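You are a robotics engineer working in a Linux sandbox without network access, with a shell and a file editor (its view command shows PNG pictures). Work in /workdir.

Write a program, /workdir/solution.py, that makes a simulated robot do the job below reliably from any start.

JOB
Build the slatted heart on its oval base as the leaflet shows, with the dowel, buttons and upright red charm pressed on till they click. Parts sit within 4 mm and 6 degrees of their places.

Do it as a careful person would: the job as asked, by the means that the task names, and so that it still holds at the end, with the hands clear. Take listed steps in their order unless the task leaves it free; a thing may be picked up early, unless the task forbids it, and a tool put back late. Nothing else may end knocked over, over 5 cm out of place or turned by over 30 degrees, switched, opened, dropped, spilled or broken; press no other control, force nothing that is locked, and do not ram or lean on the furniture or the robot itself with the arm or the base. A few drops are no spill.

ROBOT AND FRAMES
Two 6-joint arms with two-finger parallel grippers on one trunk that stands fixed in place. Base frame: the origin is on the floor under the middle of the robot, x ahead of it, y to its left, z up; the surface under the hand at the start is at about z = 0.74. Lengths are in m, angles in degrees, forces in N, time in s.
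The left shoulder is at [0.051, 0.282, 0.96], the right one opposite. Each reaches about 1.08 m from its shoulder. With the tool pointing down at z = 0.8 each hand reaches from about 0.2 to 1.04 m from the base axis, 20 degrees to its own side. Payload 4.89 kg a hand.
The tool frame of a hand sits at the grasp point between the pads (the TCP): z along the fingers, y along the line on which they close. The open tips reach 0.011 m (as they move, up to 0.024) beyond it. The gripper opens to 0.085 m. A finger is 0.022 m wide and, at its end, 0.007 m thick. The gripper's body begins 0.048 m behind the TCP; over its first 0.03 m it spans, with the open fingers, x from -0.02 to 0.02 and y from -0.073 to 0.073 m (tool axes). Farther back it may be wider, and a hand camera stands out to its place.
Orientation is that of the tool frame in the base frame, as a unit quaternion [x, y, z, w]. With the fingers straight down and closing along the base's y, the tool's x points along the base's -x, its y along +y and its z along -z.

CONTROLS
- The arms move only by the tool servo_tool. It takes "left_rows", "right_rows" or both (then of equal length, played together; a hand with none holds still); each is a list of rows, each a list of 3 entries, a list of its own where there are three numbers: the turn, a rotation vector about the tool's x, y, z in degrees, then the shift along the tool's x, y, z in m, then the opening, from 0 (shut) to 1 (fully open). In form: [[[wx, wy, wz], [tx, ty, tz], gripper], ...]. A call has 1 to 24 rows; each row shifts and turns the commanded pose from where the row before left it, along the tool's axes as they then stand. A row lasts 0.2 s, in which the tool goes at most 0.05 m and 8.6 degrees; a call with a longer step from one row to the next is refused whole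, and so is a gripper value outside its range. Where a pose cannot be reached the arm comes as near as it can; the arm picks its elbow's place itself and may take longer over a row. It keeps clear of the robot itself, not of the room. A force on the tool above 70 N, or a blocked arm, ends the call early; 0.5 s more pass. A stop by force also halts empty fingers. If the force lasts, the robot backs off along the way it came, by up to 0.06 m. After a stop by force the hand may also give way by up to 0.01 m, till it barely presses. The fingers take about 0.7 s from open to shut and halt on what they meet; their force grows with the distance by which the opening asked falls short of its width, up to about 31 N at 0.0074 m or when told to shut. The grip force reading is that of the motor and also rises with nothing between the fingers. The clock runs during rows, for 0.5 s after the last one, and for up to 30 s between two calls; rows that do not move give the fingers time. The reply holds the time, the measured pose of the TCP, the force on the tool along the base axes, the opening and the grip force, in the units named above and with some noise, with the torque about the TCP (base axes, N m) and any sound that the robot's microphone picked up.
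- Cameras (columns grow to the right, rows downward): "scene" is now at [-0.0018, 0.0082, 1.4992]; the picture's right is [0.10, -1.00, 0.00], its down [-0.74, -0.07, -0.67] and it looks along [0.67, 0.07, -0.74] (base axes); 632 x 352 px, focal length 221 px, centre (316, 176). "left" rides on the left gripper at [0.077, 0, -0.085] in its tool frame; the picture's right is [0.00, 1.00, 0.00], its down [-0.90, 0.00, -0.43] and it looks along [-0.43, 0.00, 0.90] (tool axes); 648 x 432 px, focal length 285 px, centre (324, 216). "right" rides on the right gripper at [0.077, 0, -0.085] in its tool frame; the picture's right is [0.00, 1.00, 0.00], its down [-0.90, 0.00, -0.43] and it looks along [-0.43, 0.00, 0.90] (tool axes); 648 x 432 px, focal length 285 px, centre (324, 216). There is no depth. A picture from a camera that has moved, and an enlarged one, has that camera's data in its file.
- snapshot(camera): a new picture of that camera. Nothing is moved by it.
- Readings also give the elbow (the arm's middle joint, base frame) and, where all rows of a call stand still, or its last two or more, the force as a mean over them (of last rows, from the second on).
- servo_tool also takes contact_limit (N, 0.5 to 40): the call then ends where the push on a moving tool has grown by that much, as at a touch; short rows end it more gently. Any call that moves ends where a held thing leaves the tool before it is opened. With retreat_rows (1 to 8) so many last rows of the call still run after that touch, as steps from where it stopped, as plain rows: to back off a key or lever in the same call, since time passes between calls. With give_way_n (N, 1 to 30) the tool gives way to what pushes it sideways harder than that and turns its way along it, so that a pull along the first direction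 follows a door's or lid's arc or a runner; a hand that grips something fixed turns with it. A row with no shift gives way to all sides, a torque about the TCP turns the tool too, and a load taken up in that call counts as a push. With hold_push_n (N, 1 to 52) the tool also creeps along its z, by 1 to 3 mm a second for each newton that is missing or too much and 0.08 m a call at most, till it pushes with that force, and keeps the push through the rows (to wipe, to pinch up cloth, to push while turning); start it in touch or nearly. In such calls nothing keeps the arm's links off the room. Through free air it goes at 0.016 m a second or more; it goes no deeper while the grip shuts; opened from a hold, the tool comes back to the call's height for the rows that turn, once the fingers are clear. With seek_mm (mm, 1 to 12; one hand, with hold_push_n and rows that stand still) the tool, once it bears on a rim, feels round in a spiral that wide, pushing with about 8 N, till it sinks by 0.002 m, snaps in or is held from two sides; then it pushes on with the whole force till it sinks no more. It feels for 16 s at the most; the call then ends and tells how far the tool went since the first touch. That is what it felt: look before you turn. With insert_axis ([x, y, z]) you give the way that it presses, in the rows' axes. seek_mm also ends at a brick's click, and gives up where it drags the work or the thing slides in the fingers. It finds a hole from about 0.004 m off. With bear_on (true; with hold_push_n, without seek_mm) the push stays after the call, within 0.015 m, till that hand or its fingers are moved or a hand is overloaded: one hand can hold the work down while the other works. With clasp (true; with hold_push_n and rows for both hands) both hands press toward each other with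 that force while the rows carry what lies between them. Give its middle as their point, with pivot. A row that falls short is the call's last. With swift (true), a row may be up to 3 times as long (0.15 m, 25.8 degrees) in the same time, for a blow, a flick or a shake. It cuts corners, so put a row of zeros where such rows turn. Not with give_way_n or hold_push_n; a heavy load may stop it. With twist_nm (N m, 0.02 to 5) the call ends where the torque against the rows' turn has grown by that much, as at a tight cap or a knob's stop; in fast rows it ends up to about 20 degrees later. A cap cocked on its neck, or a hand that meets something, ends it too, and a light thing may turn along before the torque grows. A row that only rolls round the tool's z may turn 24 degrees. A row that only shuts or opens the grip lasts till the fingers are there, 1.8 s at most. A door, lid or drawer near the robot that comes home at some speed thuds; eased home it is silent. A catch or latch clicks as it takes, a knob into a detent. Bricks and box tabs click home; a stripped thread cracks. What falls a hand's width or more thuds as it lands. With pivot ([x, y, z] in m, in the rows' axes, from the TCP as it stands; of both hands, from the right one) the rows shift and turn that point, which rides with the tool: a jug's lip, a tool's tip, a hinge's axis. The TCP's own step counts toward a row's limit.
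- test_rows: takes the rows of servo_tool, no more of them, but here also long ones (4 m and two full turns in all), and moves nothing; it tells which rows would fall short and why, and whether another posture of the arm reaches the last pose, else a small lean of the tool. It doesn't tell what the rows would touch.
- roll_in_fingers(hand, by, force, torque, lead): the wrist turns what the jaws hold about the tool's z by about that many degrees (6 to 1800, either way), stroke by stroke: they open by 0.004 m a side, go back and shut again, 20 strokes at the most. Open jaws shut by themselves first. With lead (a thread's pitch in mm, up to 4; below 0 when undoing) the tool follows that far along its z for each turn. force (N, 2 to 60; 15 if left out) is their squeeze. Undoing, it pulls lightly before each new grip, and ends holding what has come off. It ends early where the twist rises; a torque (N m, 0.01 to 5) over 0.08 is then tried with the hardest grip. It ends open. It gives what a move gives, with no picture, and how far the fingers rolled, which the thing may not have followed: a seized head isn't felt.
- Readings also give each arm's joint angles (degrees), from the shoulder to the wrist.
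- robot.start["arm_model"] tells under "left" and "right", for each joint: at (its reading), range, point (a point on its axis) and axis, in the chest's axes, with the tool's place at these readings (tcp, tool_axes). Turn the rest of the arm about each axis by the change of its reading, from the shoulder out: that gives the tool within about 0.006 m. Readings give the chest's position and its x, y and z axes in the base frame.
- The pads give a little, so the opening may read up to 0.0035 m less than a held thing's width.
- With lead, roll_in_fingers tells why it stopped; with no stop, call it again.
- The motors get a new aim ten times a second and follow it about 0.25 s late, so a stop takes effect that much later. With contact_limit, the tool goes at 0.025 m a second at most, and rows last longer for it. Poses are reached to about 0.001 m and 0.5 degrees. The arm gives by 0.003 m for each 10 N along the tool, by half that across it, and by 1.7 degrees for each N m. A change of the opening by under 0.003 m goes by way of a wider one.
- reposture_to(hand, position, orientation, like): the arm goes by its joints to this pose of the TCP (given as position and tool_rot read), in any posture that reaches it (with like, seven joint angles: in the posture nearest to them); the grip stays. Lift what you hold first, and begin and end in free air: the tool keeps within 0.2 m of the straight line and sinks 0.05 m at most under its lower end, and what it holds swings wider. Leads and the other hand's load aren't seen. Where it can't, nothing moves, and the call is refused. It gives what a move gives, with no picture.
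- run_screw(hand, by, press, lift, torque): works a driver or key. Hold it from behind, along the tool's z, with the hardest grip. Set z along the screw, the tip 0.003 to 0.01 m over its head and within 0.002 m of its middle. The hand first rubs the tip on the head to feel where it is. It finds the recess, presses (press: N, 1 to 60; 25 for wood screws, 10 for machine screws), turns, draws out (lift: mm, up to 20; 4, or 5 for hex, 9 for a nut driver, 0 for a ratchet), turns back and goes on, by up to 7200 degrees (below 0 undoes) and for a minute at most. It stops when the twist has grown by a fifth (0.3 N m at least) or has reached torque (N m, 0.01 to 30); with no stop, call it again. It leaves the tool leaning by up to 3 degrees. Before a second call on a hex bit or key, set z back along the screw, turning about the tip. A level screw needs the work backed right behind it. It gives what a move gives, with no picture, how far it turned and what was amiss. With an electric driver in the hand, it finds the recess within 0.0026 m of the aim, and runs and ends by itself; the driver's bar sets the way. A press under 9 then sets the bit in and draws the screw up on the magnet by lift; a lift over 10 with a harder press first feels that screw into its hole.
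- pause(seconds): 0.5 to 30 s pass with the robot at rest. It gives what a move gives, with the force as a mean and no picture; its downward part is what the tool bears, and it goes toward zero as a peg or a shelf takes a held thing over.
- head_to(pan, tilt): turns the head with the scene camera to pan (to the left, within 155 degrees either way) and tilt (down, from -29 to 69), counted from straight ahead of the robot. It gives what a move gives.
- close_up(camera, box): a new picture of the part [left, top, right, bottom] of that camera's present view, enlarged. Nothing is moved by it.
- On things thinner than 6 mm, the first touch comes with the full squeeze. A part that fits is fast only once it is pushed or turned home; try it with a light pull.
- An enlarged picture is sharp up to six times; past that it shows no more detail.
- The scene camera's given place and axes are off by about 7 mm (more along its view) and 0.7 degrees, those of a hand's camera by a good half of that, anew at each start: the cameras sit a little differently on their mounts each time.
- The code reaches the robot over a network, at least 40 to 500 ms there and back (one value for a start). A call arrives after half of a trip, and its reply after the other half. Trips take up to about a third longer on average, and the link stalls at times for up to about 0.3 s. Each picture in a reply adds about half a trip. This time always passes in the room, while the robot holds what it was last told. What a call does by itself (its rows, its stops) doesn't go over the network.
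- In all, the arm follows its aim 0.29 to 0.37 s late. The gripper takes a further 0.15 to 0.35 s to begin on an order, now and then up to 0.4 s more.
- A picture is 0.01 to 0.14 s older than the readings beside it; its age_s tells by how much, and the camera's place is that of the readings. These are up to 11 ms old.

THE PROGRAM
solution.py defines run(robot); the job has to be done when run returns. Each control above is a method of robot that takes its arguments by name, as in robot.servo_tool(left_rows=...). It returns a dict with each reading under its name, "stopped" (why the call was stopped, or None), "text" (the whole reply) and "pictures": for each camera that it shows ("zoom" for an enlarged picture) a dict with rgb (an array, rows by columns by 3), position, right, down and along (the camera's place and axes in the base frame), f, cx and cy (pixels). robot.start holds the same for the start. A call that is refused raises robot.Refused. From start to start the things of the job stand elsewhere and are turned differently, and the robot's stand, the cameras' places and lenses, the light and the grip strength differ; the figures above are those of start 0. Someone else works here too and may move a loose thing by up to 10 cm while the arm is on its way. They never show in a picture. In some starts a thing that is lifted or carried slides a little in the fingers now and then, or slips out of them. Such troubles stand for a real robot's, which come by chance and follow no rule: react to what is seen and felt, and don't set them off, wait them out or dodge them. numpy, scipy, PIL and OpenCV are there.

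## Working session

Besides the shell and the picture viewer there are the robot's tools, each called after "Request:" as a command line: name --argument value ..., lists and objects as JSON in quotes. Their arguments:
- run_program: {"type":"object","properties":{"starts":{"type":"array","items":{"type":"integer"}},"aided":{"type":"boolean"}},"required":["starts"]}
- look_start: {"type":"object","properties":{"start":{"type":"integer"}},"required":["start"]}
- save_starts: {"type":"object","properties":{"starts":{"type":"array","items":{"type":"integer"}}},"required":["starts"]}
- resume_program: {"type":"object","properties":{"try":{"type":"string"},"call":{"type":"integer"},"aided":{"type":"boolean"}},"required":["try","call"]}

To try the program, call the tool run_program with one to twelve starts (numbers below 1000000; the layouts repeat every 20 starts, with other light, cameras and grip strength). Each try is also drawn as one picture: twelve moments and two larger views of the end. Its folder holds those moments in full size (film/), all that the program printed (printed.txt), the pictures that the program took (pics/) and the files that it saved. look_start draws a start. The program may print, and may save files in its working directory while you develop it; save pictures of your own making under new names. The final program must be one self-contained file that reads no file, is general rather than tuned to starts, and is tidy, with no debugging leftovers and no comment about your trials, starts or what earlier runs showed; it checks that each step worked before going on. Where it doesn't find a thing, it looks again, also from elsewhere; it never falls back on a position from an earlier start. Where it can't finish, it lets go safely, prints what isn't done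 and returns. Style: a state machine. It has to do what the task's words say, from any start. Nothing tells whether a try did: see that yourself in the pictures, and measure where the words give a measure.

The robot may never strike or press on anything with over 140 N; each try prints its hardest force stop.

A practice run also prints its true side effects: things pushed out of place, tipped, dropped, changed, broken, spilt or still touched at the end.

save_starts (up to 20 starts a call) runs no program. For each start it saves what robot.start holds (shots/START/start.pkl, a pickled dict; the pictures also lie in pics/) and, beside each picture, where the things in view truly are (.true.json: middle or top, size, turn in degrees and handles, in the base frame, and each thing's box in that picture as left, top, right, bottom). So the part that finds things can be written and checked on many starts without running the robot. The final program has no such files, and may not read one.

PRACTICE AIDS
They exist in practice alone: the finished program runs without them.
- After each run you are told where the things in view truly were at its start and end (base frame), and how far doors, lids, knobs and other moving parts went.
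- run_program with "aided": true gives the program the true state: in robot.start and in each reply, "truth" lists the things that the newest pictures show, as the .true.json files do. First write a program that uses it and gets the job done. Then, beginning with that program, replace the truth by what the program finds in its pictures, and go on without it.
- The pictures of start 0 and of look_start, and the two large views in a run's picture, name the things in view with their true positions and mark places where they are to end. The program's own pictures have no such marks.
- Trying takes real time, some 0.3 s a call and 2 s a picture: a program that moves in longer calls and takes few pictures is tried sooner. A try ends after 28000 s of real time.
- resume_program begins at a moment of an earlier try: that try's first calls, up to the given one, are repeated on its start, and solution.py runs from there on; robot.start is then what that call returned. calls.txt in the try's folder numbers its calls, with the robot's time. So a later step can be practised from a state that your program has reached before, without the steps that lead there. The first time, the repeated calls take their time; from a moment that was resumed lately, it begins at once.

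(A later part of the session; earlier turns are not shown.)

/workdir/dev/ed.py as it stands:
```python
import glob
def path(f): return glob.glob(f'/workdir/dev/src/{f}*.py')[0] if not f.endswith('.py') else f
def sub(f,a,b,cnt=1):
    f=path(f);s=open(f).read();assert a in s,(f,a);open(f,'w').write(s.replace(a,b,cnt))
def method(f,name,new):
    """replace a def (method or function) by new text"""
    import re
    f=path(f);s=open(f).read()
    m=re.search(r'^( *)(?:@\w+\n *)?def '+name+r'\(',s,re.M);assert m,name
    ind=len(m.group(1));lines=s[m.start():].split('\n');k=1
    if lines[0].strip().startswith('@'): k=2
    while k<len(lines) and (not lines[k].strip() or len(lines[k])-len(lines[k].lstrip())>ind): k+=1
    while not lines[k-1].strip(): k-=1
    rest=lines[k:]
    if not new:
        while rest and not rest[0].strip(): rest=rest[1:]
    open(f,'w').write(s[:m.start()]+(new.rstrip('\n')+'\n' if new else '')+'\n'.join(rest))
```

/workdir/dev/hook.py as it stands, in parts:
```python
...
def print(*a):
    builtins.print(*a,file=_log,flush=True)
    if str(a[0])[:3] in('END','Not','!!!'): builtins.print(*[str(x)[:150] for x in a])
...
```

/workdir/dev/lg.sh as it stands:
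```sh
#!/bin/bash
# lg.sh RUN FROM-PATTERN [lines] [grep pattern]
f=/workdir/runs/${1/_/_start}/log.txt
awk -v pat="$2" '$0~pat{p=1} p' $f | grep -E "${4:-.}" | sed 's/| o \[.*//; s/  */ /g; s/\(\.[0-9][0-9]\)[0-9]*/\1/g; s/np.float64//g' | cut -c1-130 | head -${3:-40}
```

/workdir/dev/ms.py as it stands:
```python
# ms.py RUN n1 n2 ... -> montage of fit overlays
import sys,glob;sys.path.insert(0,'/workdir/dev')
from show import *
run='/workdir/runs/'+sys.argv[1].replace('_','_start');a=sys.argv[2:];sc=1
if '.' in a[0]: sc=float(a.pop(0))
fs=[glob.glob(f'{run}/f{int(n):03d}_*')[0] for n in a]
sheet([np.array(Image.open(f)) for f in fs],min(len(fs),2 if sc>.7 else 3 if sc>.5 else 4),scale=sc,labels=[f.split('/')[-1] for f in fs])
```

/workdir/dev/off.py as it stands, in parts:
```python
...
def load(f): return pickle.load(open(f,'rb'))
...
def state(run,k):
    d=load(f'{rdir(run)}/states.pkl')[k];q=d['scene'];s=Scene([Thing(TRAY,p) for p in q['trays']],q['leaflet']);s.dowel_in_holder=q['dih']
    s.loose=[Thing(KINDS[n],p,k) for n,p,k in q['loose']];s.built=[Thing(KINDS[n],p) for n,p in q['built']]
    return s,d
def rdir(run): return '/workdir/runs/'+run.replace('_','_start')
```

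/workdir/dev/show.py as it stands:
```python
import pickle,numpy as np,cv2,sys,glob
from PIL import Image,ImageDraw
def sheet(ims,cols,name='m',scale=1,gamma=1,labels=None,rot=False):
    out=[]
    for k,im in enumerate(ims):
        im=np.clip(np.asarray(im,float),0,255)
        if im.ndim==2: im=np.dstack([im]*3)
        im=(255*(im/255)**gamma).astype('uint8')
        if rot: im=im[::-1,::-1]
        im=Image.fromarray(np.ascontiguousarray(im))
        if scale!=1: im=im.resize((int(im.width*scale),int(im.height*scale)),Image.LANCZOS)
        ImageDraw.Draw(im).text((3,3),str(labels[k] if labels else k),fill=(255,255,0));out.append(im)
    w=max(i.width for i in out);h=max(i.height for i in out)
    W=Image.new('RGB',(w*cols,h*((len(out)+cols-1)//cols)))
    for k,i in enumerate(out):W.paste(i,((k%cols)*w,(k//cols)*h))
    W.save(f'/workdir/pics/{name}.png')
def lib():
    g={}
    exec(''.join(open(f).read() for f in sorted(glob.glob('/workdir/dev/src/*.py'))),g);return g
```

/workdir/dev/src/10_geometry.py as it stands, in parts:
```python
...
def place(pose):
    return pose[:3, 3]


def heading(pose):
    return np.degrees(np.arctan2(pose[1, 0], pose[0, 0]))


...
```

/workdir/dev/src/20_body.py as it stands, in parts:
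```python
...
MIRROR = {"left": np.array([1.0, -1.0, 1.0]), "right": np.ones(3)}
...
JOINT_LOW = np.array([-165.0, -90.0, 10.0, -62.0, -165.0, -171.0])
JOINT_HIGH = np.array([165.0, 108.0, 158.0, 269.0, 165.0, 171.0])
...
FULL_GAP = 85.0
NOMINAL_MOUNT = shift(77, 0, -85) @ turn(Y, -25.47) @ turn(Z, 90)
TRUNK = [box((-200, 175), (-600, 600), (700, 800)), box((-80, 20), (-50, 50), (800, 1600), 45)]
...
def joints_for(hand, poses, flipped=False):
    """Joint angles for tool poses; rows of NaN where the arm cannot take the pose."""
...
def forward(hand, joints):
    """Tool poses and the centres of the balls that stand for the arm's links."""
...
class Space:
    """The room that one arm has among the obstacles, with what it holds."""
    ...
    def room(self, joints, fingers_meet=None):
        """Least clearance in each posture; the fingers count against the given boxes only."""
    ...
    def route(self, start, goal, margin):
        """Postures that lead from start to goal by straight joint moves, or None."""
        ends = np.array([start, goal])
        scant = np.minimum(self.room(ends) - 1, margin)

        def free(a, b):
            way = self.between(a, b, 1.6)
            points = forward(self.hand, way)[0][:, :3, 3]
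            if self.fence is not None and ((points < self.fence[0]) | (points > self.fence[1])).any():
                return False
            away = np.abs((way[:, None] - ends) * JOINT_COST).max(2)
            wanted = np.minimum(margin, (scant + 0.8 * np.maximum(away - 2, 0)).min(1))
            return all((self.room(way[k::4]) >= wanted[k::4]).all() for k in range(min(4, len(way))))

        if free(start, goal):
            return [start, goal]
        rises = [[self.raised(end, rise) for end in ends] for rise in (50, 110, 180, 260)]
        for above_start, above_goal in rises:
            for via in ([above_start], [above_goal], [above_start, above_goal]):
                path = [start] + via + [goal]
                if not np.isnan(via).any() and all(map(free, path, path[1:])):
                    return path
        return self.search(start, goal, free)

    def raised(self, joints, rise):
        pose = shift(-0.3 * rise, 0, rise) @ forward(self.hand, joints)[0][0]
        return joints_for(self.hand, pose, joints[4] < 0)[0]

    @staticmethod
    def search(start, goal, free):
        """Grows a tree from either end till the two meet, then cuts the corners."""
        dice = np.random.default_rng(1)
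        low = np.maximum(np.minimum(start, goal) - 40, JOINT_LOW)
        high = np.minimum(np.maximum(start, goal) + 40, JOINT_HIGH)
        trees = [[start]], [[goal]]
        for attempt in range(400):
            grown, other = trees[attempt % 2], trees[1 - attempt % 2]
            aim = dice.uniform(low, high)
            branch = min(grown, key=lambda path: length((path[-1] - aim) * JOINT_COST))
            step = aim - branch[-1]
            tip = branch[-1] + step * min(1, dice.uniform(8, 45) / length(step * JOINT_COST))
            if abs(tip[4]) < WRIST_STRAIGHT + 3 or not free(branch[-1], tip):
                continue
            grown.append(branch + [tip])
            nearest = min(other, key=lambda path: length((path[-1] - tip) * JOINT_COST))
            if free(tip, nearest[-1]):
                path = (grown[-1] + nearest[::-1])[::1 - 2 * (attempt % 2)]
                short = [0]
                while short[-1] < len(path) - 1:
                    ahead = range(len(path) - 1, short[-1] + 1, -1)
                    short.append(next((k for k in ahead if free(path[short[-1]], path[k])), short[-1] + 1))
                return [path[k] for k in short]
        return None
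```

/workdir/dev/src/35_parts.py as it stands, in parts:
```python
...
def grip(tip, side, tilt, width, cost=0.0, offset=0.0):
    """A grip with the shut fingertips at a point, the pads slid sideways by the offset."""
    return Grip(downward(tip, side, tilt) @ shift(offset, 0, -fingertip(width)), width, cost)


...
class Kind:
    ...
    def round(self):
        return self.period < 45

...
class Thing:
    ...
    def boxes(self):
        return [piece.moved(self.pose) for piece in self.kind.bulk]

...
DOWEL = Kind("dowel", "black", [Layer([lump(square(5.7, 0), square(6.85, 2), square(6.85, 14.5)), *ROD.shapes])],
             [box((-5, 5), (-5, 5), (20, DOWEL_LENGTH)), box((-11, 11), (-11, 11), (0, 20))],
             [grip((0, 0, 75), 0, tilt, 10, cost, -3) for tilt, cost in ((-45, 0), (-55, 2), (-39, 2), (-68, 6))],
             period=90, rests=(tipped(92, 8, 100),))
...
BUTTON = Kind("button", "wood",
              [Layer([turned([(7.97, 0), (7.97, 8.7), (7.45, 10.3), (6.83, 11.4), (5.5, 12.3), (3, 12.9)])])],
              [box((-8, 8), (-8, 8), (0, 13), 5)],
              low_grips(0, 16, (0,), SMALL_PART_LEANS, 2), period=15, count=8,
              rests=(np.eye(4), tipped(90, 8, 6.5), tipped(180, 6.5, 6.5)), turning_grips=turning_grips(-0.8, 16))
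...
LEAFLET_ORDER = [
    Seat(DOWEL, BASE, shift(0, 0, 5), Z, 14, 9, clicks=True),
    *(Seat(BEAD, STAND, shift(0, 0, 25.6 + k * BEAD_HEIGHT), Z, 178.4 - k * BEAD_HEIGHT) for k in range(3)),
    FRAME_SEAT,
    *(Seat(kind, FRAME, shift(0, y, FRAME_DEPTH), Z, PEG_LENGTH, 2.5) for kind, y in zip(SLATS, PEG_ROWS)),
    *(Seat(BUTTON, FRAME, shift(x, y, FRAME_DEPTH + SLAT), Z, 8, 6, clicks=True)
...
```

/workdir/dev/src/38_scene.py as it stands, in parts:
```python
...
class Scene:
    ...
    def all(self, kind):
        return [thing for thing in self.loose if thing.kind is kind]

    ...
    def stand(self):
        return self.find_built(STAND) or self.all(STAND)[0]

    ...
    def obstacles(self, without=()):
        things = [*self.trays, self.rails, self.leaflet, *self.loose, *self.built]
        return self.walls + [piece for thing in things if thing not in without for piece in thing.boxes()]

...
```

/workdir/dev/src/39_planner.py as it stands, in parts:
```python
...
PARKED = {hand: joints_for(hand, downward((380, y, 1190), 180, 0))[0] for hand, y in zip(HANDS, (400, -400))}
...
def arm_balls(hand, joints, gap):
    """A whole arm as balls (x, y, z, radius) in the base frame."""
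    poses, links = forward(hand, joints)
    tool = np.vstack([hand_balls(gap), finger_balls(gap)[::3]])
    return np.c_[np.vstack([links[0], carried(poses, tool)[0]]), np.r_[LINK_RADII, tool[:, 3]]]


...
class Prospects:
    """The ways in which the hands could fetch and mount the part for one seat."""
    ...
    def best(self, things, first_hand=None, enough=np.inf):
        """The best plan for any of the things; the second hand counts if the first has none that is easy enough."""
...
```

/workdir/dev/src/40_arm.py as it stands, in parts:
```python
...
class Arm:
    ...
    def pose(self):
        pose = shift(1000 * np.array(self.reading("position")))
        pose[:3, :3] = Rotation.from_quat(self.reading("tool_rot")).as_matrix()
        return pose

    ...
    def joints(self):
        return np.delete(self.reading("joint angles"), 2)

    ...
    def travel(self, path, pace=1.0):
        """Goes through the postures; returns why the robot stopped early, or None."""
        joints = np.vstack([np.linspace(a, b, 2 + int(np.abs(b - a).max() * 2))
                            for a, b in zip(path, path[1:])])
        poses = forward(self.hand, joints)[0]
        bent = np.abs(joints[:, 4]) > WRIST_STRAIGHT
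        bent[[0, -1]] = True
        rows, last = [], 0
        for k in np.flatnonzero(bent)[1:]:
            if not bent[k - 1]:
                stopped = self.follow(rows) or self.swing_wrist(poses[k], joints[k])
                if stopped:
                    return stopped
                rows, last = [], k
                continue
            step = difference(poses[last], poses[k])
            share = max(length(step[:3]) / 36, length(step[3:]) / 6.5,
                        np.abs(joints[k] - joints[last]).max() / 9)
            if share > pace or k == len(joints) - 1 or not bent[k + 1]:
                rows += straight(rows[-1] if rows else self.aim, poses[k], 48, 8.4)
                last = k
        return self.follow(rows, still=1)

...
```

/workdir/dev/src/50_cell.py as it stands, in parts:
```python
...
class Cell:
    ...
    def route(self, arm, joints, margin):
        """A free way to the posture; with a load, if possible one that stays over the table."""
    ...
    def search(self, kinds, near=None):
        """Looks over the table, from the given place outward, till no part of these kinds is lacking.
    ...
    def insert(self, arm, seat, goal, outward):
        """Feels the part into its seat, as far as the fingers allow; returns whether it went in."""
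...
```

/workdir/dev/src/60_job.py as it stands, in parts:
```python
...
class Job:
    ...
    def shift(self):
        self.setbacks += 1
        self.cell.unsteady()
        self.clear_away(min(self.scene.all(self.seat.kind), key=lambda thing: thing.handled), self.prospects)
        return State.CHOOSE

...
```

View /workdir/pics/m.png

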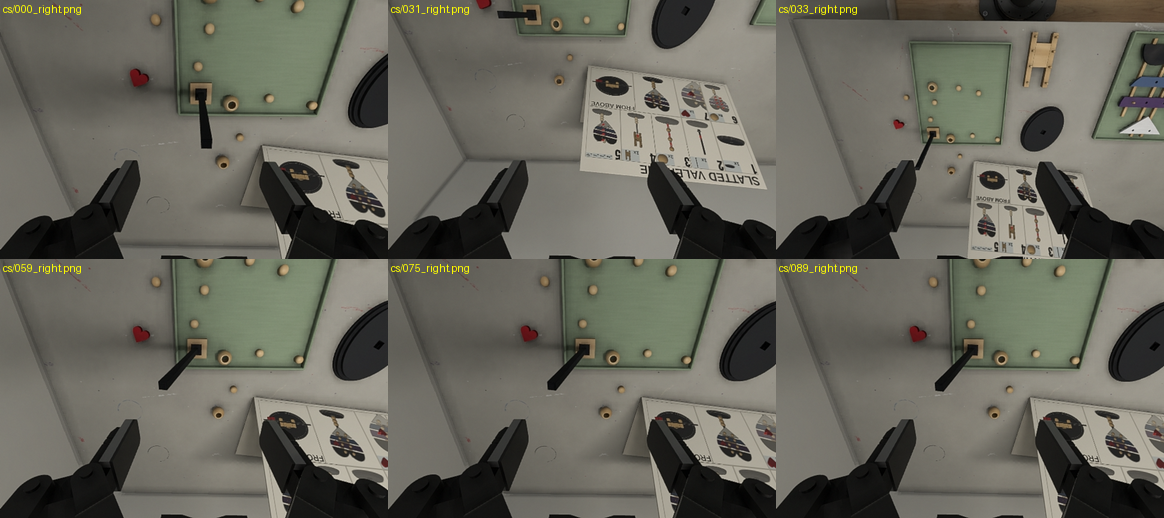

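```bash
cd /workdir; cat > /tmp/t2.py <<'E'
exec(open('/workdir/dev/off.py').read())
for st in (1,13,4,11):
    s,d=state(f'042_{st}',0);th=s.all(DOWEL)[0]
    pl=Prospects(s,LEAFLET_ORDER[0]).best([th],None,15)
    print(st,pl.hand,pl.grip.cost,'joints',pl.stroke.joints.round(),'pose',place(pl.stroke.pose),pl.stroke.pose[:3,2],pl.stroke.pose[:3,0])
    a=d['arms']['right'];j0=joints_for('right',a['aim'])[0];print('  from',j0.round(),place(a['aim']))
    other=arm_balls('left',PARKED['left'],85)
    sp=Space('right',85,s.obstacles(),other);path=sp.route(j0,pl.stroke.joints,14);print('  path',[p.round().tolist() for p in path])
    J=np.vstack([np.linspace(a,b,12) for a,b in zip(path,path[1:])])
    sp2=Space('right',21,th.boxes(),other);print('  room',sp2.room(J).round())
    print('  tcp',forward('right',J)[0][-6:,:3,3].round().tolist())
E
python3 /tmp/t2.py
```

```text
1 right 0 joints [ 14.  23. 112. 122. 133. 109.] pose [ 550.72 -376.21  839.24] [-0.   -0.71 -0.71] [ 0.    0.71 -0.71]
  from [-21. -27. 103.  76.  90. -21.] [ 380. -400. 1190.]
  path [[-21.0, -27.0, 103.0, 76.0, 90.0, -21.0], [14.0, 23.0, 112.0, 122.0, 133.0, 109.0]]
  room [40. 40. 40. 40. 40. 40. 40. 31.  2.  1. 14. 28.]
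  tcp [[506.0, -400.0, 1029.0], [521.0, -390.0, 999.0], [533.0, -378.0, 970.0], [542.0, -364.0, 940.0], [548.0, -350.0, 910.0], [551.0, -334.0, 882.0]]
13 right 0 joints [ 14.  23. 112. 122. 133. 109.] pose [ 550.56 -375.87  839.24] [-0.   -0.71 -0.71] [ 0.    0.71 -0.71]
  from [-21. -27. 103.  76.  90. -21.] [ 380. -400. 1190.]
  path [[-21.0, -27.0, 103.0, 76.0, 90.0, -21.0], [14.0, 23.0, 112.0, 122.0, 133.0, 109.0]]
  room [40. 40. 40. 40. 40. 40. 40. 31.  2.  1. 14. 28.]
  tcp [[506.0, -400.0, 1029.0], [521.0, -390.0, 999.0], [532.0, -378.0, 970.0], [542.0, -364.0, 940.0], [548.0, -349.0, 910.0], [551.0, -333.0, 882.0]]
4 right 0 joints [ -5.  41.  99. 185.  86.  -4.] pose [ 885.15 -340.53  839.24] [ 0.71  0.   -0.71] [-0.71  0.   -0.71]
  from [ -6.  45.  54. 119.  88.  -5.] [ 933.66 -365.38 1008.72]
  path [[-6.0, 45.0, 54.0, 119.0, 88.0, -5.0], [-6.0, 41.0, 53.0, 114.0, 88.0, -6.0], [-5.0, 41.0, 99.0, 185.0, 86.0, -4.0]]
  room [40. 40. 40. 40. 40. 40. 40. 40. 40. 40. 40. 40. 40. 40. 40. 34. 21.  8. -5. -9. -3. -1. 11. 28.]
  tcp [[909.0, -355.0, 944.0], [900.0, -352.0, 929.0], [889.0, -349.0, 915.0], [875.0, -347.0, 902.0], [860.0, -344.0, 891.0], [843.0, -341.0, 882.0]]
11 right 0 joints [-12.  28. 125. 199.  86.  -4.] pose [ 737.58 -403.36  839.24] [ 0.7  -0.07 -0.71] [-0.7   0.07 -0.71]
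  from [-21. -27. 103.  76.  90. -21.] [ 380. -400. 1190.]
  path [[-21.0, -27.0, 103.0, 76.0, 90.0, -21.0], [-12.0, 28.0, 125.0, 199.0, 86.0, -4.0]]
  room [40. 40. 40. 40. 40. 40. 40. 40. 40. 32. 27. 28.]
  tcp [[639.0, -438.0, 1018.0], [662.0, -434.0, 988.0], [679.0, -428.0, 958.0], [691.0, -420.0, 930.0], [696.0, -410.0, 905.0], [695.0, -399.0, 882.0]]
```

```bash
cd /workdir; dev/lg.sh 042_0 '== choose step 13' 26 '==|Could|SHORT|locate'; cat > /tmp/t3.py <<'E'
exec(open('/workdir/dev/off.py').read())
def first(run,step):
    L=load(rdir(run)+'/states.pkl');return [k for k,d in enumerate(L) if d['step']==step][0]
for run in ('042_0','042_3'):
    s,d=state(run,first(run,14))
    print(run,d['steadier'],place(s.stand.pose),[place(t.pose).round().tolist() for t in s.all(BUTTON)],place(s.leaflet.pose),heading(s.leaflet.pose))
    pl=Prospects(s,LEAFLET_ORDER[14]).best(s.all(BUTTON),'right',15)
    a=d['arms']['right'];j0=joints_for('right',a['aim']);j1=joints_for('right',a['aim'],True);print('  from',j0.round(),j1.round(),place(a['aim']))
    print('  to',pl.hand,pl.cost,pl.stroke.joints.round(),place(pl.stroke.pose))
    other=arm_balls('left',joints_for('left',d['arms']['left']['aim'])[0],68)
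    j0=j0[0] if not np.isnan(j0).any() else j1[0]
    for gap in (85,27):
        sp=Space('right',gap,s.obstacles(),other);print(gap,sp.room(np.array([j0,pl.stroke.joints])),sp.route(j0,pl.stroke.joints,14),sp.route(j0,pl.stroke.joints,6))
E
python3 /tmp/t3.py
```

```text
== choose step 13 #523 t1015.4 cpu97
== fetch step 13 #523 t1015.4 cpu103
 fit87 #526 locate s0.85 d [ 0.05 -0.51 0. 0. -0. 0. ] at [ 732.7 -398. 740. ]
== mount step 13 #533 t1043.2 cpu104
== check step 13 #548 t1074.3 cpu108
== choose step 14 #549 t1074.3 cpu108
== fetch step 14 #549 t1074.3 cpu113
Could not pick the next part up: the right arm finds no free way.
== recover step 14 #549 t1074.3 cpu118
== choose step 14 #549 t1074.3 cpu118
== fetch step 14 #549 t1074.3 cpu123
Could not pick the next part up: the right arm finds no free way.
== recover step 14 #549 t1074.3 cpu128
== choose step 14 #549 t1074.3 cpu128
== fetch step 14 #549 t1074.3 cpu134
Could not pick the next part up: the right arm finds no free way.
== recover step 14 #549 t1074.3 cpu138
== choose step 14 #549 t1074.3 cpu138
== fetch step 14 #549 t1074.3 cpu143
Could not pick the next part up: the right arm finds no free way.
== recover step 14 #549 t1074.3 cpu148
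== choose step 14 #549 t1074.3 cpu148
== fetch step 14 #549 t1074.3 cpu153
Could not pick the next part up: the right arm finds no free way.
== recover step 14 #549 t1074.3 cpu158
== choose step 14 #549 t1074.3 cpu158
042_0 left [603.34  90.86 740.  ] [[863.0, -43.0, 740.0], [945.0, -342.0, 740.0], [828.0, -219.0, 745.0]] [1028.82  102.1   740.  ] -89.49496598254557
  from [[ 56.  60.  92. 242. 145.  -0.]] [[nan nan nan nan nan nan]] [502.34 116.95 929.95]
  to right 20.805341622336204 [ -4.  67.  32.  99.  90. -19.] [ 945.15 -342.08  766.33]
85 [10.92 40.  ] None None
27 [10.92 40.  ] None None
042_3 left [621.29  87.96 740.  ] [[865.0, -263.0, 745.0], [825.0, -333.0, 745.0], [642.0, -12.0, 740.0]] [1113.4   -27.64  740.  ] -104.1604841063564
  from [[ 56.  65.  79. 236. 155.  13.]] [[  56.   45.   83.   39. -155. -167.]] [528.   127.8  925.16]
  to right 19.510677126390274 [ -4.  47.  70. 117.  90. -19.] [ 824.64 -333.17  771.33]
85 [ 4.24 40.  ] None None
27 [ 4.24 40.  ] None None
```

```bash
cd /workdir; python3 - <<'E'
import sys;sys.path.insert(0,'dev')
from ed import *
sub('20','''        rises = [[self.raised(end, rise) for end in ends] for rise in (50, 110, 180, 260)]
        for above_start, above_goal in rises:
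            for via in ([above_start], [above_goal], [above_start, above_goal]):
                path = [start] + via + [goal]
                if not np.isnan(via).any() and all(map(free, path, path[1:])):
                    return path
        return self.search(start, goal, free)
''','''        leaving, arriving = [start], [goal]
        for offset in DETOURS:
            for end, exits, others in ((start, leaving, arriving), (goal, arriving, leaving)):
                via = self.shifted(end, offset * MIRROR[self.hand])
                if np.isnan(via).any() or not free(end, via):
                    continue
                exits.append(via)
                for other in others:
                    if free(via, other):
                        return [start, *(via, other)[::1 if exits is leaving else -1], goal]
        return self.search(leaving, arriving, free)
''')
method('20','raised','''    def shifted(self, joints, offset):
        return joints_for(self.hand, shift(offset) @ forward(self.hand, joints)[0][0], joints[4] < 0)[0]
''')
sub('20','''    def search(start, goal, free):
        """Grows a tree from either end till the two meet, then cuts the corners."""
        dice = np.random.default_rng(1)
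        low = np.maximum(np.minimum(start, goal) - 40, JOINT_LOW)
        high = np.minimum(np.maximum(start, goal) + 40, JOINT_HIGH)
        trees = [[start]], [[goal]]
        for attempt in range(400):''','''    def search(leaving, arriving, free):
        """Grows a tree from either end and its exits till the two meet, then cuts the corners."""
        dice = np.random.default_rng(1)
        low = np.maximum(np.min(leaving + arriving, 0) - 30, JOINT_LOW)
        high = np.minimum(np.max(leaving + arriving, 0) + 30, JOINT_HIGH)
        trees = [[[exits[0], via] for via in exits] for exits in (leaving, arriving)]
        for attempt in range(800):''')
sub('20','''NOMINAL_MOUNT =''','''DETOURS = np.array([(-15, 0, 50), (-33, 0, 110), (-30, -110, 30), (-54, 0, 180), (-40, -200, 70), (-78, 0, 260),
                    (-100, -60, 60), (0, -300, 150)], float)
NOMINAL_MOUNT =''')
sub('40','''        joints = np.vstack([np.linspace(a, b, 2 + int(np.abs(b - a).max() * 2))
                            for a, b in zip(path, path[1:])])''','''        joints = np.vstack([np.linspace(a, b, 2 + int(np.abs(b - a).max() * 2))
                            for a, b in zip(path, path[1:])])''')
E
python3 /tmp/t3.py 2>&1 | cut -c1-600
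```

```text
042_0 left [603.34  90.86 740.  ] [[863.0, -43.0, 740.0], [945.0, -342.0, 740.0], [828.0, -219.0, 745.0]] [1028.82  102.1   740.  ] -89.49496598254557
  from [[ 56.  60.  92. 242. 145.  -0.]] [[nan nan nan nan nan nan]] [502.34 116.95 929.95]
  to right 20.805341622336204 [ -4.  67.  32.  99.  90. -19.] [ 945.15 -342.08  766.33]
85 [10.92 40.  ] [array([ 55.82,  59.86,  91.62, 241.91, 145.01,  -0.19]), array([ 23.55,  22.28, 140.46, 253.  , 112.74,   0.06]), array([ -3.64,  66.86,  31.74,  98.61,  90.  , -18.64]), array([ -3.64,  66.86,  31.74,  98.61,  90.  , -18.64])] [array([ 55.82,  59.86,  91.62, 241.91, 145.01,  -0.19]), array([ 23.55,  22.28, 140.46, 253.  , 112.74,   0.06]), array([ -3.64,  66.86,  31.74,  98.61,  90.  , -18.64]), array([ -3.64,  66.86,  31.74,  98.61,  90.  , -18.64])]
27 [10.92 40.  ] [array([ 55.82,  59.86,  91.62, 241.91, 145.01,  -0.19]), array([ 41.8 ,  39.16, 130.04, 245.53, 129.59,   1.2 ]), array([ 12.85,  38.3 , 111.4 , 194.03, 118.57, -10.05]), array([ -3.64,  66.86,  31.74,  98.61,  90.  , -18.64])] [array([ 55.82,  59.86,  91.62, 241.91, 145.01,  -0.19]), array([ 23.55,  22.28, 140.46, 253.  , 112.74,   0.06]), array([ -3.64,  66.86,  31.74,  98.61,  90.  , -18.64]), array([ -3.64,  66.86,  31.74,  98.61,  90.  , -18.64])]
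042_3 left [621.29  87.96 740.  ] [[865.0, -263.0, 745.0], [825.0, -333.0, 745.0], [642.0, -12.0, 740.0]] [1113.4   -27.64  740.  ] -104.1604841063564
  from [[ 56.  65.  79. 236. 155.  13.]] [[  56.   45.   83.   39. -155. -167.]] [528.   127.8  925.16]
  to right 19.510677126390274 [ -4.  47.  70. 117.  90. -19.] [ 824.64 -333.17  771.33]
85 [ 4.24 40.  ] [array([ 56.23,  64.94,  79.21, 235.8 , 154.58,  13.49]), array([ 44.48,  28.88,  99.65, 111.1 ,  88.99, -13.33]), array([ 11.17,  22.04, 103.95,  85.13,  91.14,  12.64]), array([ -3.55,  46.61,  70.49, 117.11,  90.  , -18.55])] [array([ 56.23,  64.94,  79.21, 235.8 , 154.58,  13.49]), array([ 43.91,  40.52, 121.13, 241.66, 139.46,  14.73]), array([ 28.66,  41.26, 124.84, 220.49, 135.45,  -1.17]), array([ -3.55,  46.61,  70.49, 117.11,  90.  , -18.55])]
27 [ 4.24 40.  ] [array([ 56.23,  64.94,  79.21, 235.8 , 154.58,  13.49]), array([ 57.47,  52.38,  74.9 , 145.19, 128.68,   2.5 ]), array([ 44.68,  33.58,  92.61, 107.62, 104.17,  11.9 ]), array([ 11.17,  22.04, 103.95,  85.13,  91.14,  12.64]), array([ -3.55,  46.61,  70.49, 117.11,  90.  , -18.55])] [array([ 56.23,  64.94,  79.21, 235.8 , 154.58,  13.49]), array([ 43.91,  40.52, 121.13, 241.66, 139.46,  14.73]), array([ 28.66,  41.26, 124.84, 220.49, 135.45,  -1.17]), array([ -3.55,  46.61,  70.49, 117.11,  90.  , -18.55])]
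```

```bash
cd /workdir; dev/lg.sh 042_2 '== choose step 16' 22; dev/lg.sh 042_8 '== choose step 16' 14; cat >> dev/off.py <<'E'
def first(run,step,k=0):
    L=load(rdir(run)+'/states.pkl');return state(run,[j for j,d in enumerate(L) if d['step']==step][k])
def listing(s): return [(t.kind.name[:6],place(t.pose).round().astype(int).tolist(),round(heading(t.pose)),t.rest) for t in s.loose]
E
python3 - <<'E'
exec(open('/workdir/dev/off.py').read())
for run in ('042_2','042_8','042_7'):
  for k in (0,1):
    s,d=first(run,16,k);print(run,listing(s),[(place(t.pose).round().tolist(),round(heading(t.pose))) for t in s.trays],s.low)
print(listing(first('042_7',0)[0]))
print(listing(first('042_7',2)[0]))
E
```

```text
== choose step 16 #606 t1077.3 cpu105
== shift step 16 #606 t1077.3 cpu110
 fit90 #614 locate s0.97 d [ 0.16 -0.13 0. -0. 0. 0. ] at [ 550.5 -421.1 745. ]
hole 1.04
 gap 0.0 -> 0.00
 #617 t1114.9 r n11 p [ 550.3 -421.4 782.1] F [0.8, 0.5, 0.9] g 0.00 STOP row 10 
 #618 t1120.1 r n22 p [ 484.7 -421. 773.9] F [1.7, 0.8, 3.8] g 0.00 
 fit91 #621 locate s0.15 d [ 0.32 -1.05 -0. -0. 0. 0. ] at [ 484.9 -422.1 745. ]
 fit92 #625 examine s0.16 d [-5.14 3.14 10.26 -0.4 0.06 -1.26] at [ 488.1 -426.5 756.9]
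 fit93 #625 examine s0.22 d [ 0.53 4.22 -7.43 0.01 -0. 0.13] at [ 497.3 -427.8 737.3]
 fit94 #625 examine s0.15 d [-4.84 2.96 11.26 -0.64 0.1 1.56] at [ 487.2 -426.4 755.9]
Could not lay a part so that it can be gripped for mounting: the button is not where it was.
== recover step 16 #625 t1128.0 cpu122
== choose step 16 #628 t1134.8 cpu122
== shift step 16 #628 t1134.8 cpu127
 fit95 #630 locate s0.94 d [ 0.16 0.17 0. -0. 0. 0. ] at [ 550.5 -421. 745. ]
hole 1.04
 gap 0.0 -> 0.0
 #633 t1156.7 r n11 p [ 550.7 -421.2 782.1] F [0.0, -0.4, 0.4] g 0.0 STOP row 9 ( 
 #634 t1161.8 r n22 p [ 485. -421.9 774. ] F [1.1, -0.4, 3.3] g 0.0 
 fit96 #637 locate s0.13 d [ 0.26 -1.02 0. -0. 0. 0. ] at [ 484.7 -422.1 745. ]
 fit97 #641 examine s0.16 d [ 1.17 -0.86 -7.44 -1.29 0.27 -6.72] at [ 481.1 -427.9 737.3]
== choose step 16 #590 t1098.6 cpu125
== fetch step 16 #590 t1098.6 cpu131
 fit97 #595 locate s0.72 d [ 0.55 1.56 0. -0. 0. -0. ] at [628.8 -95.9 740. ]
 fit98 #599 examine s0.72 d [-0.04 -0.1 0.22 -0.02 0.35 0.12] at [628.5 -95.8 739.4]
 fit99 #599 examine s0.43 d [ 0.01 0.29 -0.73 -0.07 0.01 -0.48] at [628.6 -94. 735.4]
 fit100 #599 examine s0.79 d [-0.06 0.18 -0.35 0.17 0.37 -0.79] at [628.5 -96. 736.2]
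hole 1.15
Could not pick the next part up: the button cannot be gripped like that where it lies.
== recover step 16 #599 t1124.5 cpu138
== choose step 16 #599 t1124.5 cpu138
== shift step 16 #599 t1124.5 cpu141
Could not lay a part so that it can be gripped for mounting: the button cannot be moved.
== recover step 16 #602 t1134.8 cpu149
== choose step 16 #602 t1134.8 cpu149
042_2 [('charm', [546, -213, 745], 36, 0), ('dowel ', [550, -391, 745], 0, 0), ('button', [550, -421, 745], 0, 0)] [([434.0, -295.0, 740.0], -90), ([413.0, 321.0, 740.0], -93)] [ 247.51 -435.42]
042_2 [('charm', [546, -213, 745], 36, 0), ('dowel ', [551, -391, 745], 0, 0), ('button', [550, -421, 745], 0, 0)] [([434.0, -295.0, 740.0], -90), ([413.0, 321.0, 740.0], -93)] [ 247.51 -435.42]
042_8 [('charm', [466, -189, 745], 60, 0), ('dowel ', [651, -339, 745], 0, 0), ('button', [628, -97, 740], 0, 0)] [([533.0, -246.0, 740.0], -90), ([523.0, 358.0, 740.0], -95)] [ 352.26 -385.27]
042_8 [('charm', [466, -189, 745], 60, 0), ('dowel ', [651, -339, 745], 0, 0), ('button', [628, -96, 736], 179, 0)] [([533.0, -246.0, 740.0], -90), ([523.0, 358.0, 740.0], -95)] [ 352.26 -385.27]
042_7 [('dowel ', [805, -340, 745], 0, 0), ('charm', [629, -335, 745], -114, 0)] [([686.0, -245.0, 740.0], -90), ([699.0, 344.0, 740.0], -94)] [ 525.86 -384.54]
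042_7 [('charm', [629, -335, 745], -114, 0), ('dowel ', [801, -340, 745], 84, 0)] [([686.0, -245.0, 740.0], -90), ([699.0, 344.0, 740.0], -94)] [ 525.86 -384.54]
[('dowel ', [805, -340, 745], 0, 0), ('dowel', [805, -340, 745], 0, 0), ('button', [723, -401, 740], 0, 0), ('black ', [587, 351, 753], -96, 0), ('white ', [820, 336, 753], -96, 0), ('button', [812, -235, 745], 0, 0), ('oval b', [798, 9, 740], 6, 0), ('charm', [629, -335, 745], -114, 0), ('button', [702, -485, 740], 0, 0), ('bead', [823, -400, 740], 0, 0), ('frame', [714, -156, 745], 84, 0), ('button', [649, -230, 745], 0, 0), ('button', [663, 38, 740], 0, 0), ('button', [665, -7, 740], 0, 0), ('bead', [674, -272, 745], 0, 0), ('blue s', [665, 347, 753], -96, 0), ('purple', [725, 342, 753], -96, 0), ('button', [598, 61, 740], 0, 0), ('bead', [549, 14, 740], 0, 0)]
[('dowel ', [805, -340, 745], 0, 0), ('button', [723, -401, 740], 0, 0), ('black ', [587, 351, 753], -96, 0), ('white ', [820, 336, 753], -96, 0), ('button', [812, -235, 745], 0, 0), ('charm', [629, -335, 745], -114, 0), ('button', [702, -485, 740], 0, 0), ('bead', [823, -400, 740], 0, 0), ('frame', [714, -156, 745], 84, 0), ('button', [649, -230, 745], 0, 0), ('button', [665, -7, 740], 0, 0), ('bead', [674, -272, 745], 0, 0), ('blue s', [665, 347, 753], -96, 0), ('purple', [725, 342, 753], -96, 0), ('button', [601, -225, 745], -90, 0), ('button', [631, -45, 740], -90, 0)]
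```

```bash
cd /workdir; dev/lg.sh 042_3 '== arrange' 75 '==|fit|Could|Not' | grep -v '== choose\|== recover'; dev/lg.sh 042_8 '== mount step 4' 12; grep -h misfit runs/042_*/log.txt | grep -v '^  fit' | sort | uniq -c | sort -k3 | tail -22
```

```text
== arrange step 1 #59 t101.6 cpu9
 fit6 #61 locate s0.96 d [ 1.51 -0.61 0. -0. 0. 0. ] at [683.6 -36.9 740. ]
== arrange step 1 #81 t141.8 cpu12
 fit7 #84 locate s0.98 d [ 0.48 -0.37 0. 0. 0. -0. ] at [682.7 54.5 740. ]
Could not make room and set the stand where both arms can work on it: the button is not where it was.
== arrange step 1 #96 t174.7 cpu18
 fit8 #98 locate s0.97 d [ 0.07 -0.81 0. 0. 0. 0. ] at [621.6 36.2 740. ]
== arrange step 1 #115 t212.9 cpu22
 fit9 #118 locate s0.50 d [-15.01 -10.55 -0. 0. 0. -0. ] at [637.6 -30.5 759. ]
 fit10 #122 examine s0.54 d [-2.2 10.71 3.09 -0.02 -0.24 1.5 ] at [642.1 -28. 743.9]
 fit11 #122 examine s0.38 d [-0.11 -5.77 9.71 -0.38 0.01 2.18] at [640.4 -28.1 752. ]
 fit12 #122 examine s0.95 d [-4.7 3.97 1.73 0.01 -0.29 1.89] at [641.8 -24.6 741.7]
Could not make room and set the stand where both arms can work on it: the button cannot be gripped like that where it lies.
== arrange step 1 #122 t232.2 cpu30
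 fit13 #125 locate s0.93 d [ 0.31 -0.91 0. -0. 0. -0.03] at [811.5 24.4 740. ]
== fetch step 1 #143 t278.1 cpu32
 fit14 #146 locate s1.00 d [ 0.59 0.99 0. -0. 0. 0. ] at [ 729.2 -226.7 745. ]
== mount step 1 #156 t304.1 cpu33
 fit15 #158 measure_hold s0.99 d [ 0.03 -0.01 -0.67 -0.04 -0. 0. ] at [637.4 29.9 999.7]
 fit16 #159 measure_host s0.64 d [-1.27 -0.43 0. 0.47 -0.03 -0.99] at [637.8 27.8 740. ]
 fit17 #160 measure_host s0.38 d [ 0.05 -0.14 -0. 0. 0. 0. ] at [637.6 27.8 740. ]
 fit18 #169 measure_hold s0.99 d [ 0.03 -0. -0.03 -0.05 0.06 0. ] at [634.6 31.6 998.3]
 fit19 #170 measure_host s0.70 d [-17.86 -1.68 0. 0.1 -0.08 -1.03] at [636.4 45.7 740. ]
 fit20 #171 measure_host s0.48 d [-0.48 -0.68 0. 0. -0. -0. ] at [635.7 46.2 740. ]
 fit21 #182 measure_hold s0.99 d [ 0.03 -0.01 -0.02 -0.05 -0. 0. ] at [632.8 52.2 996.6]
 fit22 #183 measure_host s0.65 d [-17.7 -3.4 0.01 0.8 0.08 -3.49] at [632.9 64. 739.9]
 fit23 #184 measure_host s0.36 d [ 0.05 -0.14 -0. 0. 0. -0. ] at [632.8 64. 739.9]
== check step 1 #197 t409.6 cpu34
 fit24 #198 misfit s0.94 d [ 6. 0.93 -6.14 -0.32 -0.11 0. ] at [632.8 58. 759.4]
misfit [8.6 0.3]
Not done: the bead of step 2 does not sit as it should.
== fetch step 2 #198 t409.6 cpu34
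 fit25 #200 locate s0.88 d [ 0.77 -0.63 0. -0. 0. -0. ] at [ 594.4 -314.8 740. ]
== mount step 2 #210 t431.4 cpu35
 fit26 #212 measure_hold s0.97 d [ 0.03 -0.02 -0.46 -0.01 0. 0. ] at [629.9 70.4 994.2]
 fit27 #213 measure_host s0.40 d [-17.35 -2.95 0. -0. -0.01 3.89] at [631.7 81.6 739.9]
Could not put the part in its place: the base with its dowel is not where it was.
 fit28 #216 locate s0.44 d [-13.95 -6.22 0. -0. 0. 2.58] at [628.1 78.5 739.9]
 fit29 #220 locate s0.84 d [-0.72 0.32 -0. -0. 0. 4.07] at [628.4 82.8 740. ]
== mount step 2 #220 t449.3 cpu36
 fit30 #223 measure_hold s0.93 d [ 0.03 -0. -0.03 -0. 0. 0. ] at [631.7 88.1 994.9]
 fit31 #224 measure_host s0.82 d [ 1.13 -0.06 0. -0. 0.04 0.19] at [628.2 81.7 740. ]
 fit32 #225 measure_host s0.72 d [-1.04 0.14 0. -0. -0. -0. ] at [628.5 82.7 740. ]
== check step 2 #237 t487.2 cpu37
 fit33 #238 misfit s0.23 d [ 3.38 -0.52 2.44 -0.02 0.07 0. ] at [627.5 79.4 791. ]
misfit None
Could not see that the part sits: the bead has fallen off.
== fetch step 2 #241 t496.5 cpu39
 fit34 #244 locate s1.00 d [-0.41 1.14 0. -0. -0. -0. ] at [633.1 52.1 759. ]
== mount step 2 #251 t519.9 cpu39
 fit35 #254 measure_hold s0.99 d [-0.14 -0.04 0.4 0. 0. -0. ] at [626.1 85.3 996.7]
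 fit36 #255 measure_host s0.79 d [ 0.23 -1.25 0. 0.1 0.08 -2.14] at [627.2 82.7 740. ]
 fit37 #256 measure_host s0.85 d [ 0.16 0.02 -0. 0. 0. 0. ] at [627.2 82.5 740. ]
== check step 2 #267 t552.3 cpu40
 fit38 #268 misfit s0.76 d [ 2.69 0.39 -0.02 -0.04 -0.08 -0. ] at [627.1 79.7 788.6]
misfit [2.7 0.1]
== fetch step 3 #268 t552.3 cpu40
 fit39 #270 locate s0.91 d [ 3.49 0.23 -0. 0. 0. -0. ] at [1028. -420.8 740. ]
== mount step 3 #278 t573.1 cpu40
 fit40 #281 measure_hold s0.60 d [ 0.01 0.1 -0.22 0.01 0. 0. ] at [631.6 89.4 996.3]
 fit41 #281 measure_hold s0.89 d [ 1.1 0. -0.52 0.06 0.01 -0. ] at [631.5 88.3 996.6]
 fit42 #282 measure_host s0.80 d [ 3.5 0.14 -0. -0.06 -0.02 2.37] at [626.8 79. 740. ]
 fit43 #283 measure_host s0.96 d [-1.54 0.16 0. -0. -0. 0. ] at [627.1 80.5 740. ]
== check step 3 #295 t615.7 cpu41
== mount step 4 #189 t315.8 cpu21
 fit27 #192 measure_hold s0.83 d [-0.07 0.01 0.01 0.02 0.29 0.07] at [ 551.6 98.5 1016.5]
 fit28 #192 measure_hold s0.85 d [-0. 0.01 0.18 0.02 0.29 0.07] at [ 551.8 98.5 1016.5]
 fit29 #193 measure_host s0.83 d [ 0.12 0. -0. -0. -0. 0. ] at [552.4 98.9 740. ]
 fit30 #194 measure_host s0.74 d [ 0.02 0. 0. -0. -0. 0. ] at [552.4 98.9 740. ]
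 #200 t333.5 r n15 p [540.6 99. 980.6] F [0.3, 0.5, -1.1] g 0.06 STOP row 12 
 #201 t353.6 r n3 p [536.1 105.4 946.4] F [0.9, -0.2, 7.7] g 0.06 
== check step 4 #204 t358.4 cpu22
 fit31 #205 misfit s0.87 d [-6.5 -0.72 3.07 0.12 -0.18 0.16] at [558.2 105.2 953.3]
misfit [7.2 0.3]
Not done: the frame of step 5 does not sit as it should.
== choose step 5 #205 t358.4 cpu22
      2 misfit [1.3 0.1]
      4 misfit [1.3 0.2]
      2 misfit [1.4 0.1]
      1 misfit [1.4 0.2]
      2 misfit [1.4 0.3]
      1 misfit [1.5 0.1]
      1 misfit [1.6 0.1]
      1 misfit [1.7 0.1]
      1 misfit [1.7 0.4]
      1 misfit [1.7 0.7]
      1 misfit [1.8 0.1]
      1 misfit [1.8 0.2]
      1 misfit [1.9 0.2]
      1 misfit [2.  0.2]
      1 misfit [2.  0.3]
      1 misfit [2.3 0.2]
      1 misfit [2.4 0.2]
      1 misfit [2.7 0.1]
      1 misfit [3.1 0.1]
      1 misfit [7.2 0.3]
      1 misfit [7.7 0.2]
      1 misfit [8.6 0.3]
```

```bash
cd /workdir; python3 dev/ms.py 042_3 0.6 7 9 12 16 19 22; dev/lg.sh 042_3 'fit7 ' 6;  dev/lg.sh 042_3 'fit17 ' 12
```

```text
 fit7 #84 locate s0.98 d [ 0.48 -0.37 0. 0. 0. -0. ] at [682.7 54.5 740. ]
hole 1.02
 #91 t166.9 l n7 p [683.4 55.5 766.5] F [-0.1, 0.1, 1.2] g 0.02 
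Could not make room and set the stand where both arms can work on it: the button is not where it was.
== recover step 1 #94 t172.1 cpu16
== choose step 1 #96 t174.7 cpu18
 fit17 #160 measure_host s0.38 d [ 0.05 -0.14 -0. 0. 0. 0. ] at [637.6 27.8 740. ]
 #164 t317.5 r n15 p [636.2 19.7 964.2] F [-0.1, -0.4, 0.4] g 0.02 
 #165 t323.3 r n24 p [637.4 19.9 867.1] F [-0.1, -0.7, -0.2] g 0.02 
 #166 t327.9 r n17 p [637.9 20.1 799.9] F [0.0, -0.6, 0.3] g 0.02 STOP row 17 
 #167 t329.5 r n5 p [638. 20.1 799.6] F [0.3, 0.1, -0.4] g 0.02 STOP row 4 ( 
 fit18 #169 measure_hold s0.99 d [ 0.03 -0. -0.03 -0.05 0.06 0. ] at [634.6 31.6 998.3]
 fit19 #170 measure_host s0.70 d [-17.86 -1.68 0. 0.1 -0.08 -1.03] at [636.4 45.7 740. ]
 fit20 #171 measure_host s0.48 d [-0.48 -0.68 0. 0. -0. -0. ] at [635.7 46.2 740. ]
 #177 t347.4 r n16 p [632.7 38.5 973.2] F [-0.3, -0.5, 0.4] g 0.02 STOP row 10 
 #178 t360.4 r n3 p [633.6 38.9 893.4] F [0.2, 0.2, 0.3] g 0.02 
 #179 t366.2 r n24 p [635.1 38.5 801.7] F [0.0, -0.4, -0.7] g 0.02 
 #180 t368.2 r n6 p [635.3 38.2 799.3] F [0.8, -0.2, 0.5] g 0.02 STOP row 6 ( 
```

View /workdir/pics/m.png

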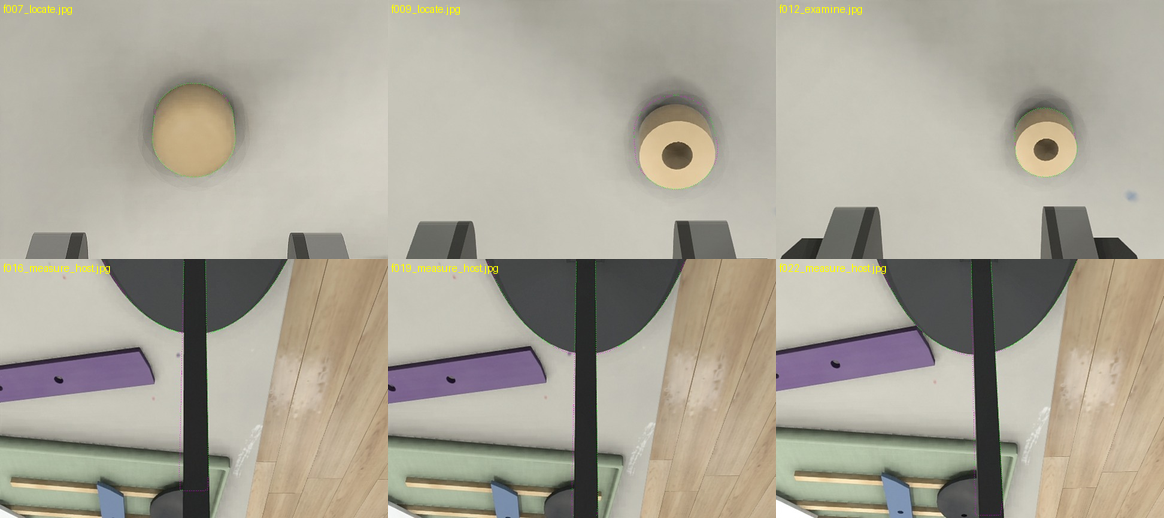

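```bash
cd /workdir; dev/lg.sh 042_3 'fit6 ' 30; python3 - <<'E'
exec(open('/workdir/dev/off.py').read())
for k in range(4):
    s,d=state('042_3',k);print(d['step'],[x[1:] for x in listing(s) if x[0]=='button'])
E
grep -h "^hole" runs/042_*/log.txt | awk '{print $2}' | sort -n | uniq -c | awk '{printf "%s:%s ",$2,$1}'
```

```text
 fit6 #61 locate s0.96 d [ 1.51 -0.61 0. -0. 0. 0. ] at [683.6 -36.9 740. ]
hole 1.03
 #68 t119.9 r n7 p [682.8 -37.1 765.6] F [0.7, 0.3, 0.3] g 0.02 
 gap 6.0 -> 0.01
 #78 t137.2 r n9 p [ 679.1 -196. 770.7] F [-0.8, 0.6, 2.7] g 0.01 
== arrange step 1 #81 t141.8 cpu12
 fit7 #84 locate s0.98 d [ 0.48 -0.37 0. 0. 0. -0. ] at [682.7 54.5 740. ]
hole 1.02
 #91 t166.9 l n7 p [683.4 55.5 766.5] F [-0.1, 0.1, 1.2] g 0.02 
Could not make room and set the stand where both arms can work on it: the button is not where it was.
== recover step 1 #94 t172.1 cpu16
== choose step 1 #96 t174.7 cpu18
== arrange step 1 #96 t174.7 cpu18
 fit8 #98 locate s0.97 d [ 0.07 -0.81 0. 0. 0. 0. ] at [621.6 36.2 740. ]
hole 1.02
 #102 t190.9 l n7 p [618.9 38.5 766.2] F [0.9, 0.7, -0.5] g 0.02 
 gap 6.0 -> 0.01
 #112 t208.1 l n9 p [645.9 -42.5 785. ] F [0.4, 0.0, -0.6] g 0.01 
== arrange step 1 #115 t212.9 cpu22
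 fit9 #118 locate s0.50 d [-15.01 -10.55 -0. 0. 0. -0. ] at [637.6 -30.5 759. ]
 fit10 #122 examine s0.54 d [-2.2 10.71 3.09 -0.02 -0.24 1.5 ] at [642.1 -28. 743.9]
 fit11 #122 examine s0.38 d [-0.11 -5.77 9.71 -0.38 0.01 2.18] at [640.4 -28.1 752. ]
 fit12 #122 examine s0.95 d [-4.7 3.97 1.73 0.01 -0.29 1.89] at [641.8 -24.6 741.7]
hole 0.28
Could not make room and set the stand where both arms can work on it: the button cannot be gripped like that where it lies.
== recover step 1 #122 t232.2 cpu30
== choose step 1 #122 t232.2 cpu30
== arrange step 1 #122 t232.2 cpu30
 fit13 #125 locate s0.93 d [ 0.31 -0.91 0. -0. 0. -0.03] at [811.5 24.4 740. ]
 #129 t253.9 l n5 p [803. 26.6 935.1] F [-0.3, -0.3, 0.7] g 0.02 
0 [([656, -332, 745], 0, 0), ([682, -36, 740], 0, 0), ([690, -285, 745], 0, 0), ([777, -356, 745], 0, 0), ([806, -447, 740], 0, 0), ([824, -332, 745], 0, 0), ([682, 55, 740], 0, 0), ([865, -263, 745], 0, 0)]
1 [([656, -332, 745], 0, 0), ([682, -36, 740], 0, 0), ([690, -285, 745], 0, 0), ([777, -356, 745], 0, 0), ([806, -447, 740], 0, 0), ([824, -332, 745], 0, 0), ([682, 55, 740], 0, 0), ([865, -263, 745], 0, 0)]
1 [([656, -332, 745], 0, 0), ([690, -285, 745], 0, 0), ([806, -447, 740], 0, 0), ([865, -263, 745], 0, 0), ([678, -196, 745], -90, 0), ([622, 37, 740], 0, 0), ([778, -358, 745], 0, 0), ([825, -333, 745], 0, 0)]
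1 [([656, -332, 745], 0, 0), ([690, -285, 745], 0, 0), ([806, -447, 740], 0, 0), ([865, -263, 745], 0, 0), ([678, -196, 745], -90, 0), ([778, -358, 745], 0, 0), ([825, -333, 745], 0, 0), ([642, -25, 755], 3, 2)]
0.28:1 0.98:1 0.99:1 1.0:2 1.01:6 1.02:9 1.03:15 1.04:14 1.05:9 1.06:3 1.07:4 1.08:5 1.09:2 1.1:3 1.11:1 1.13:1 1.15:1 
```

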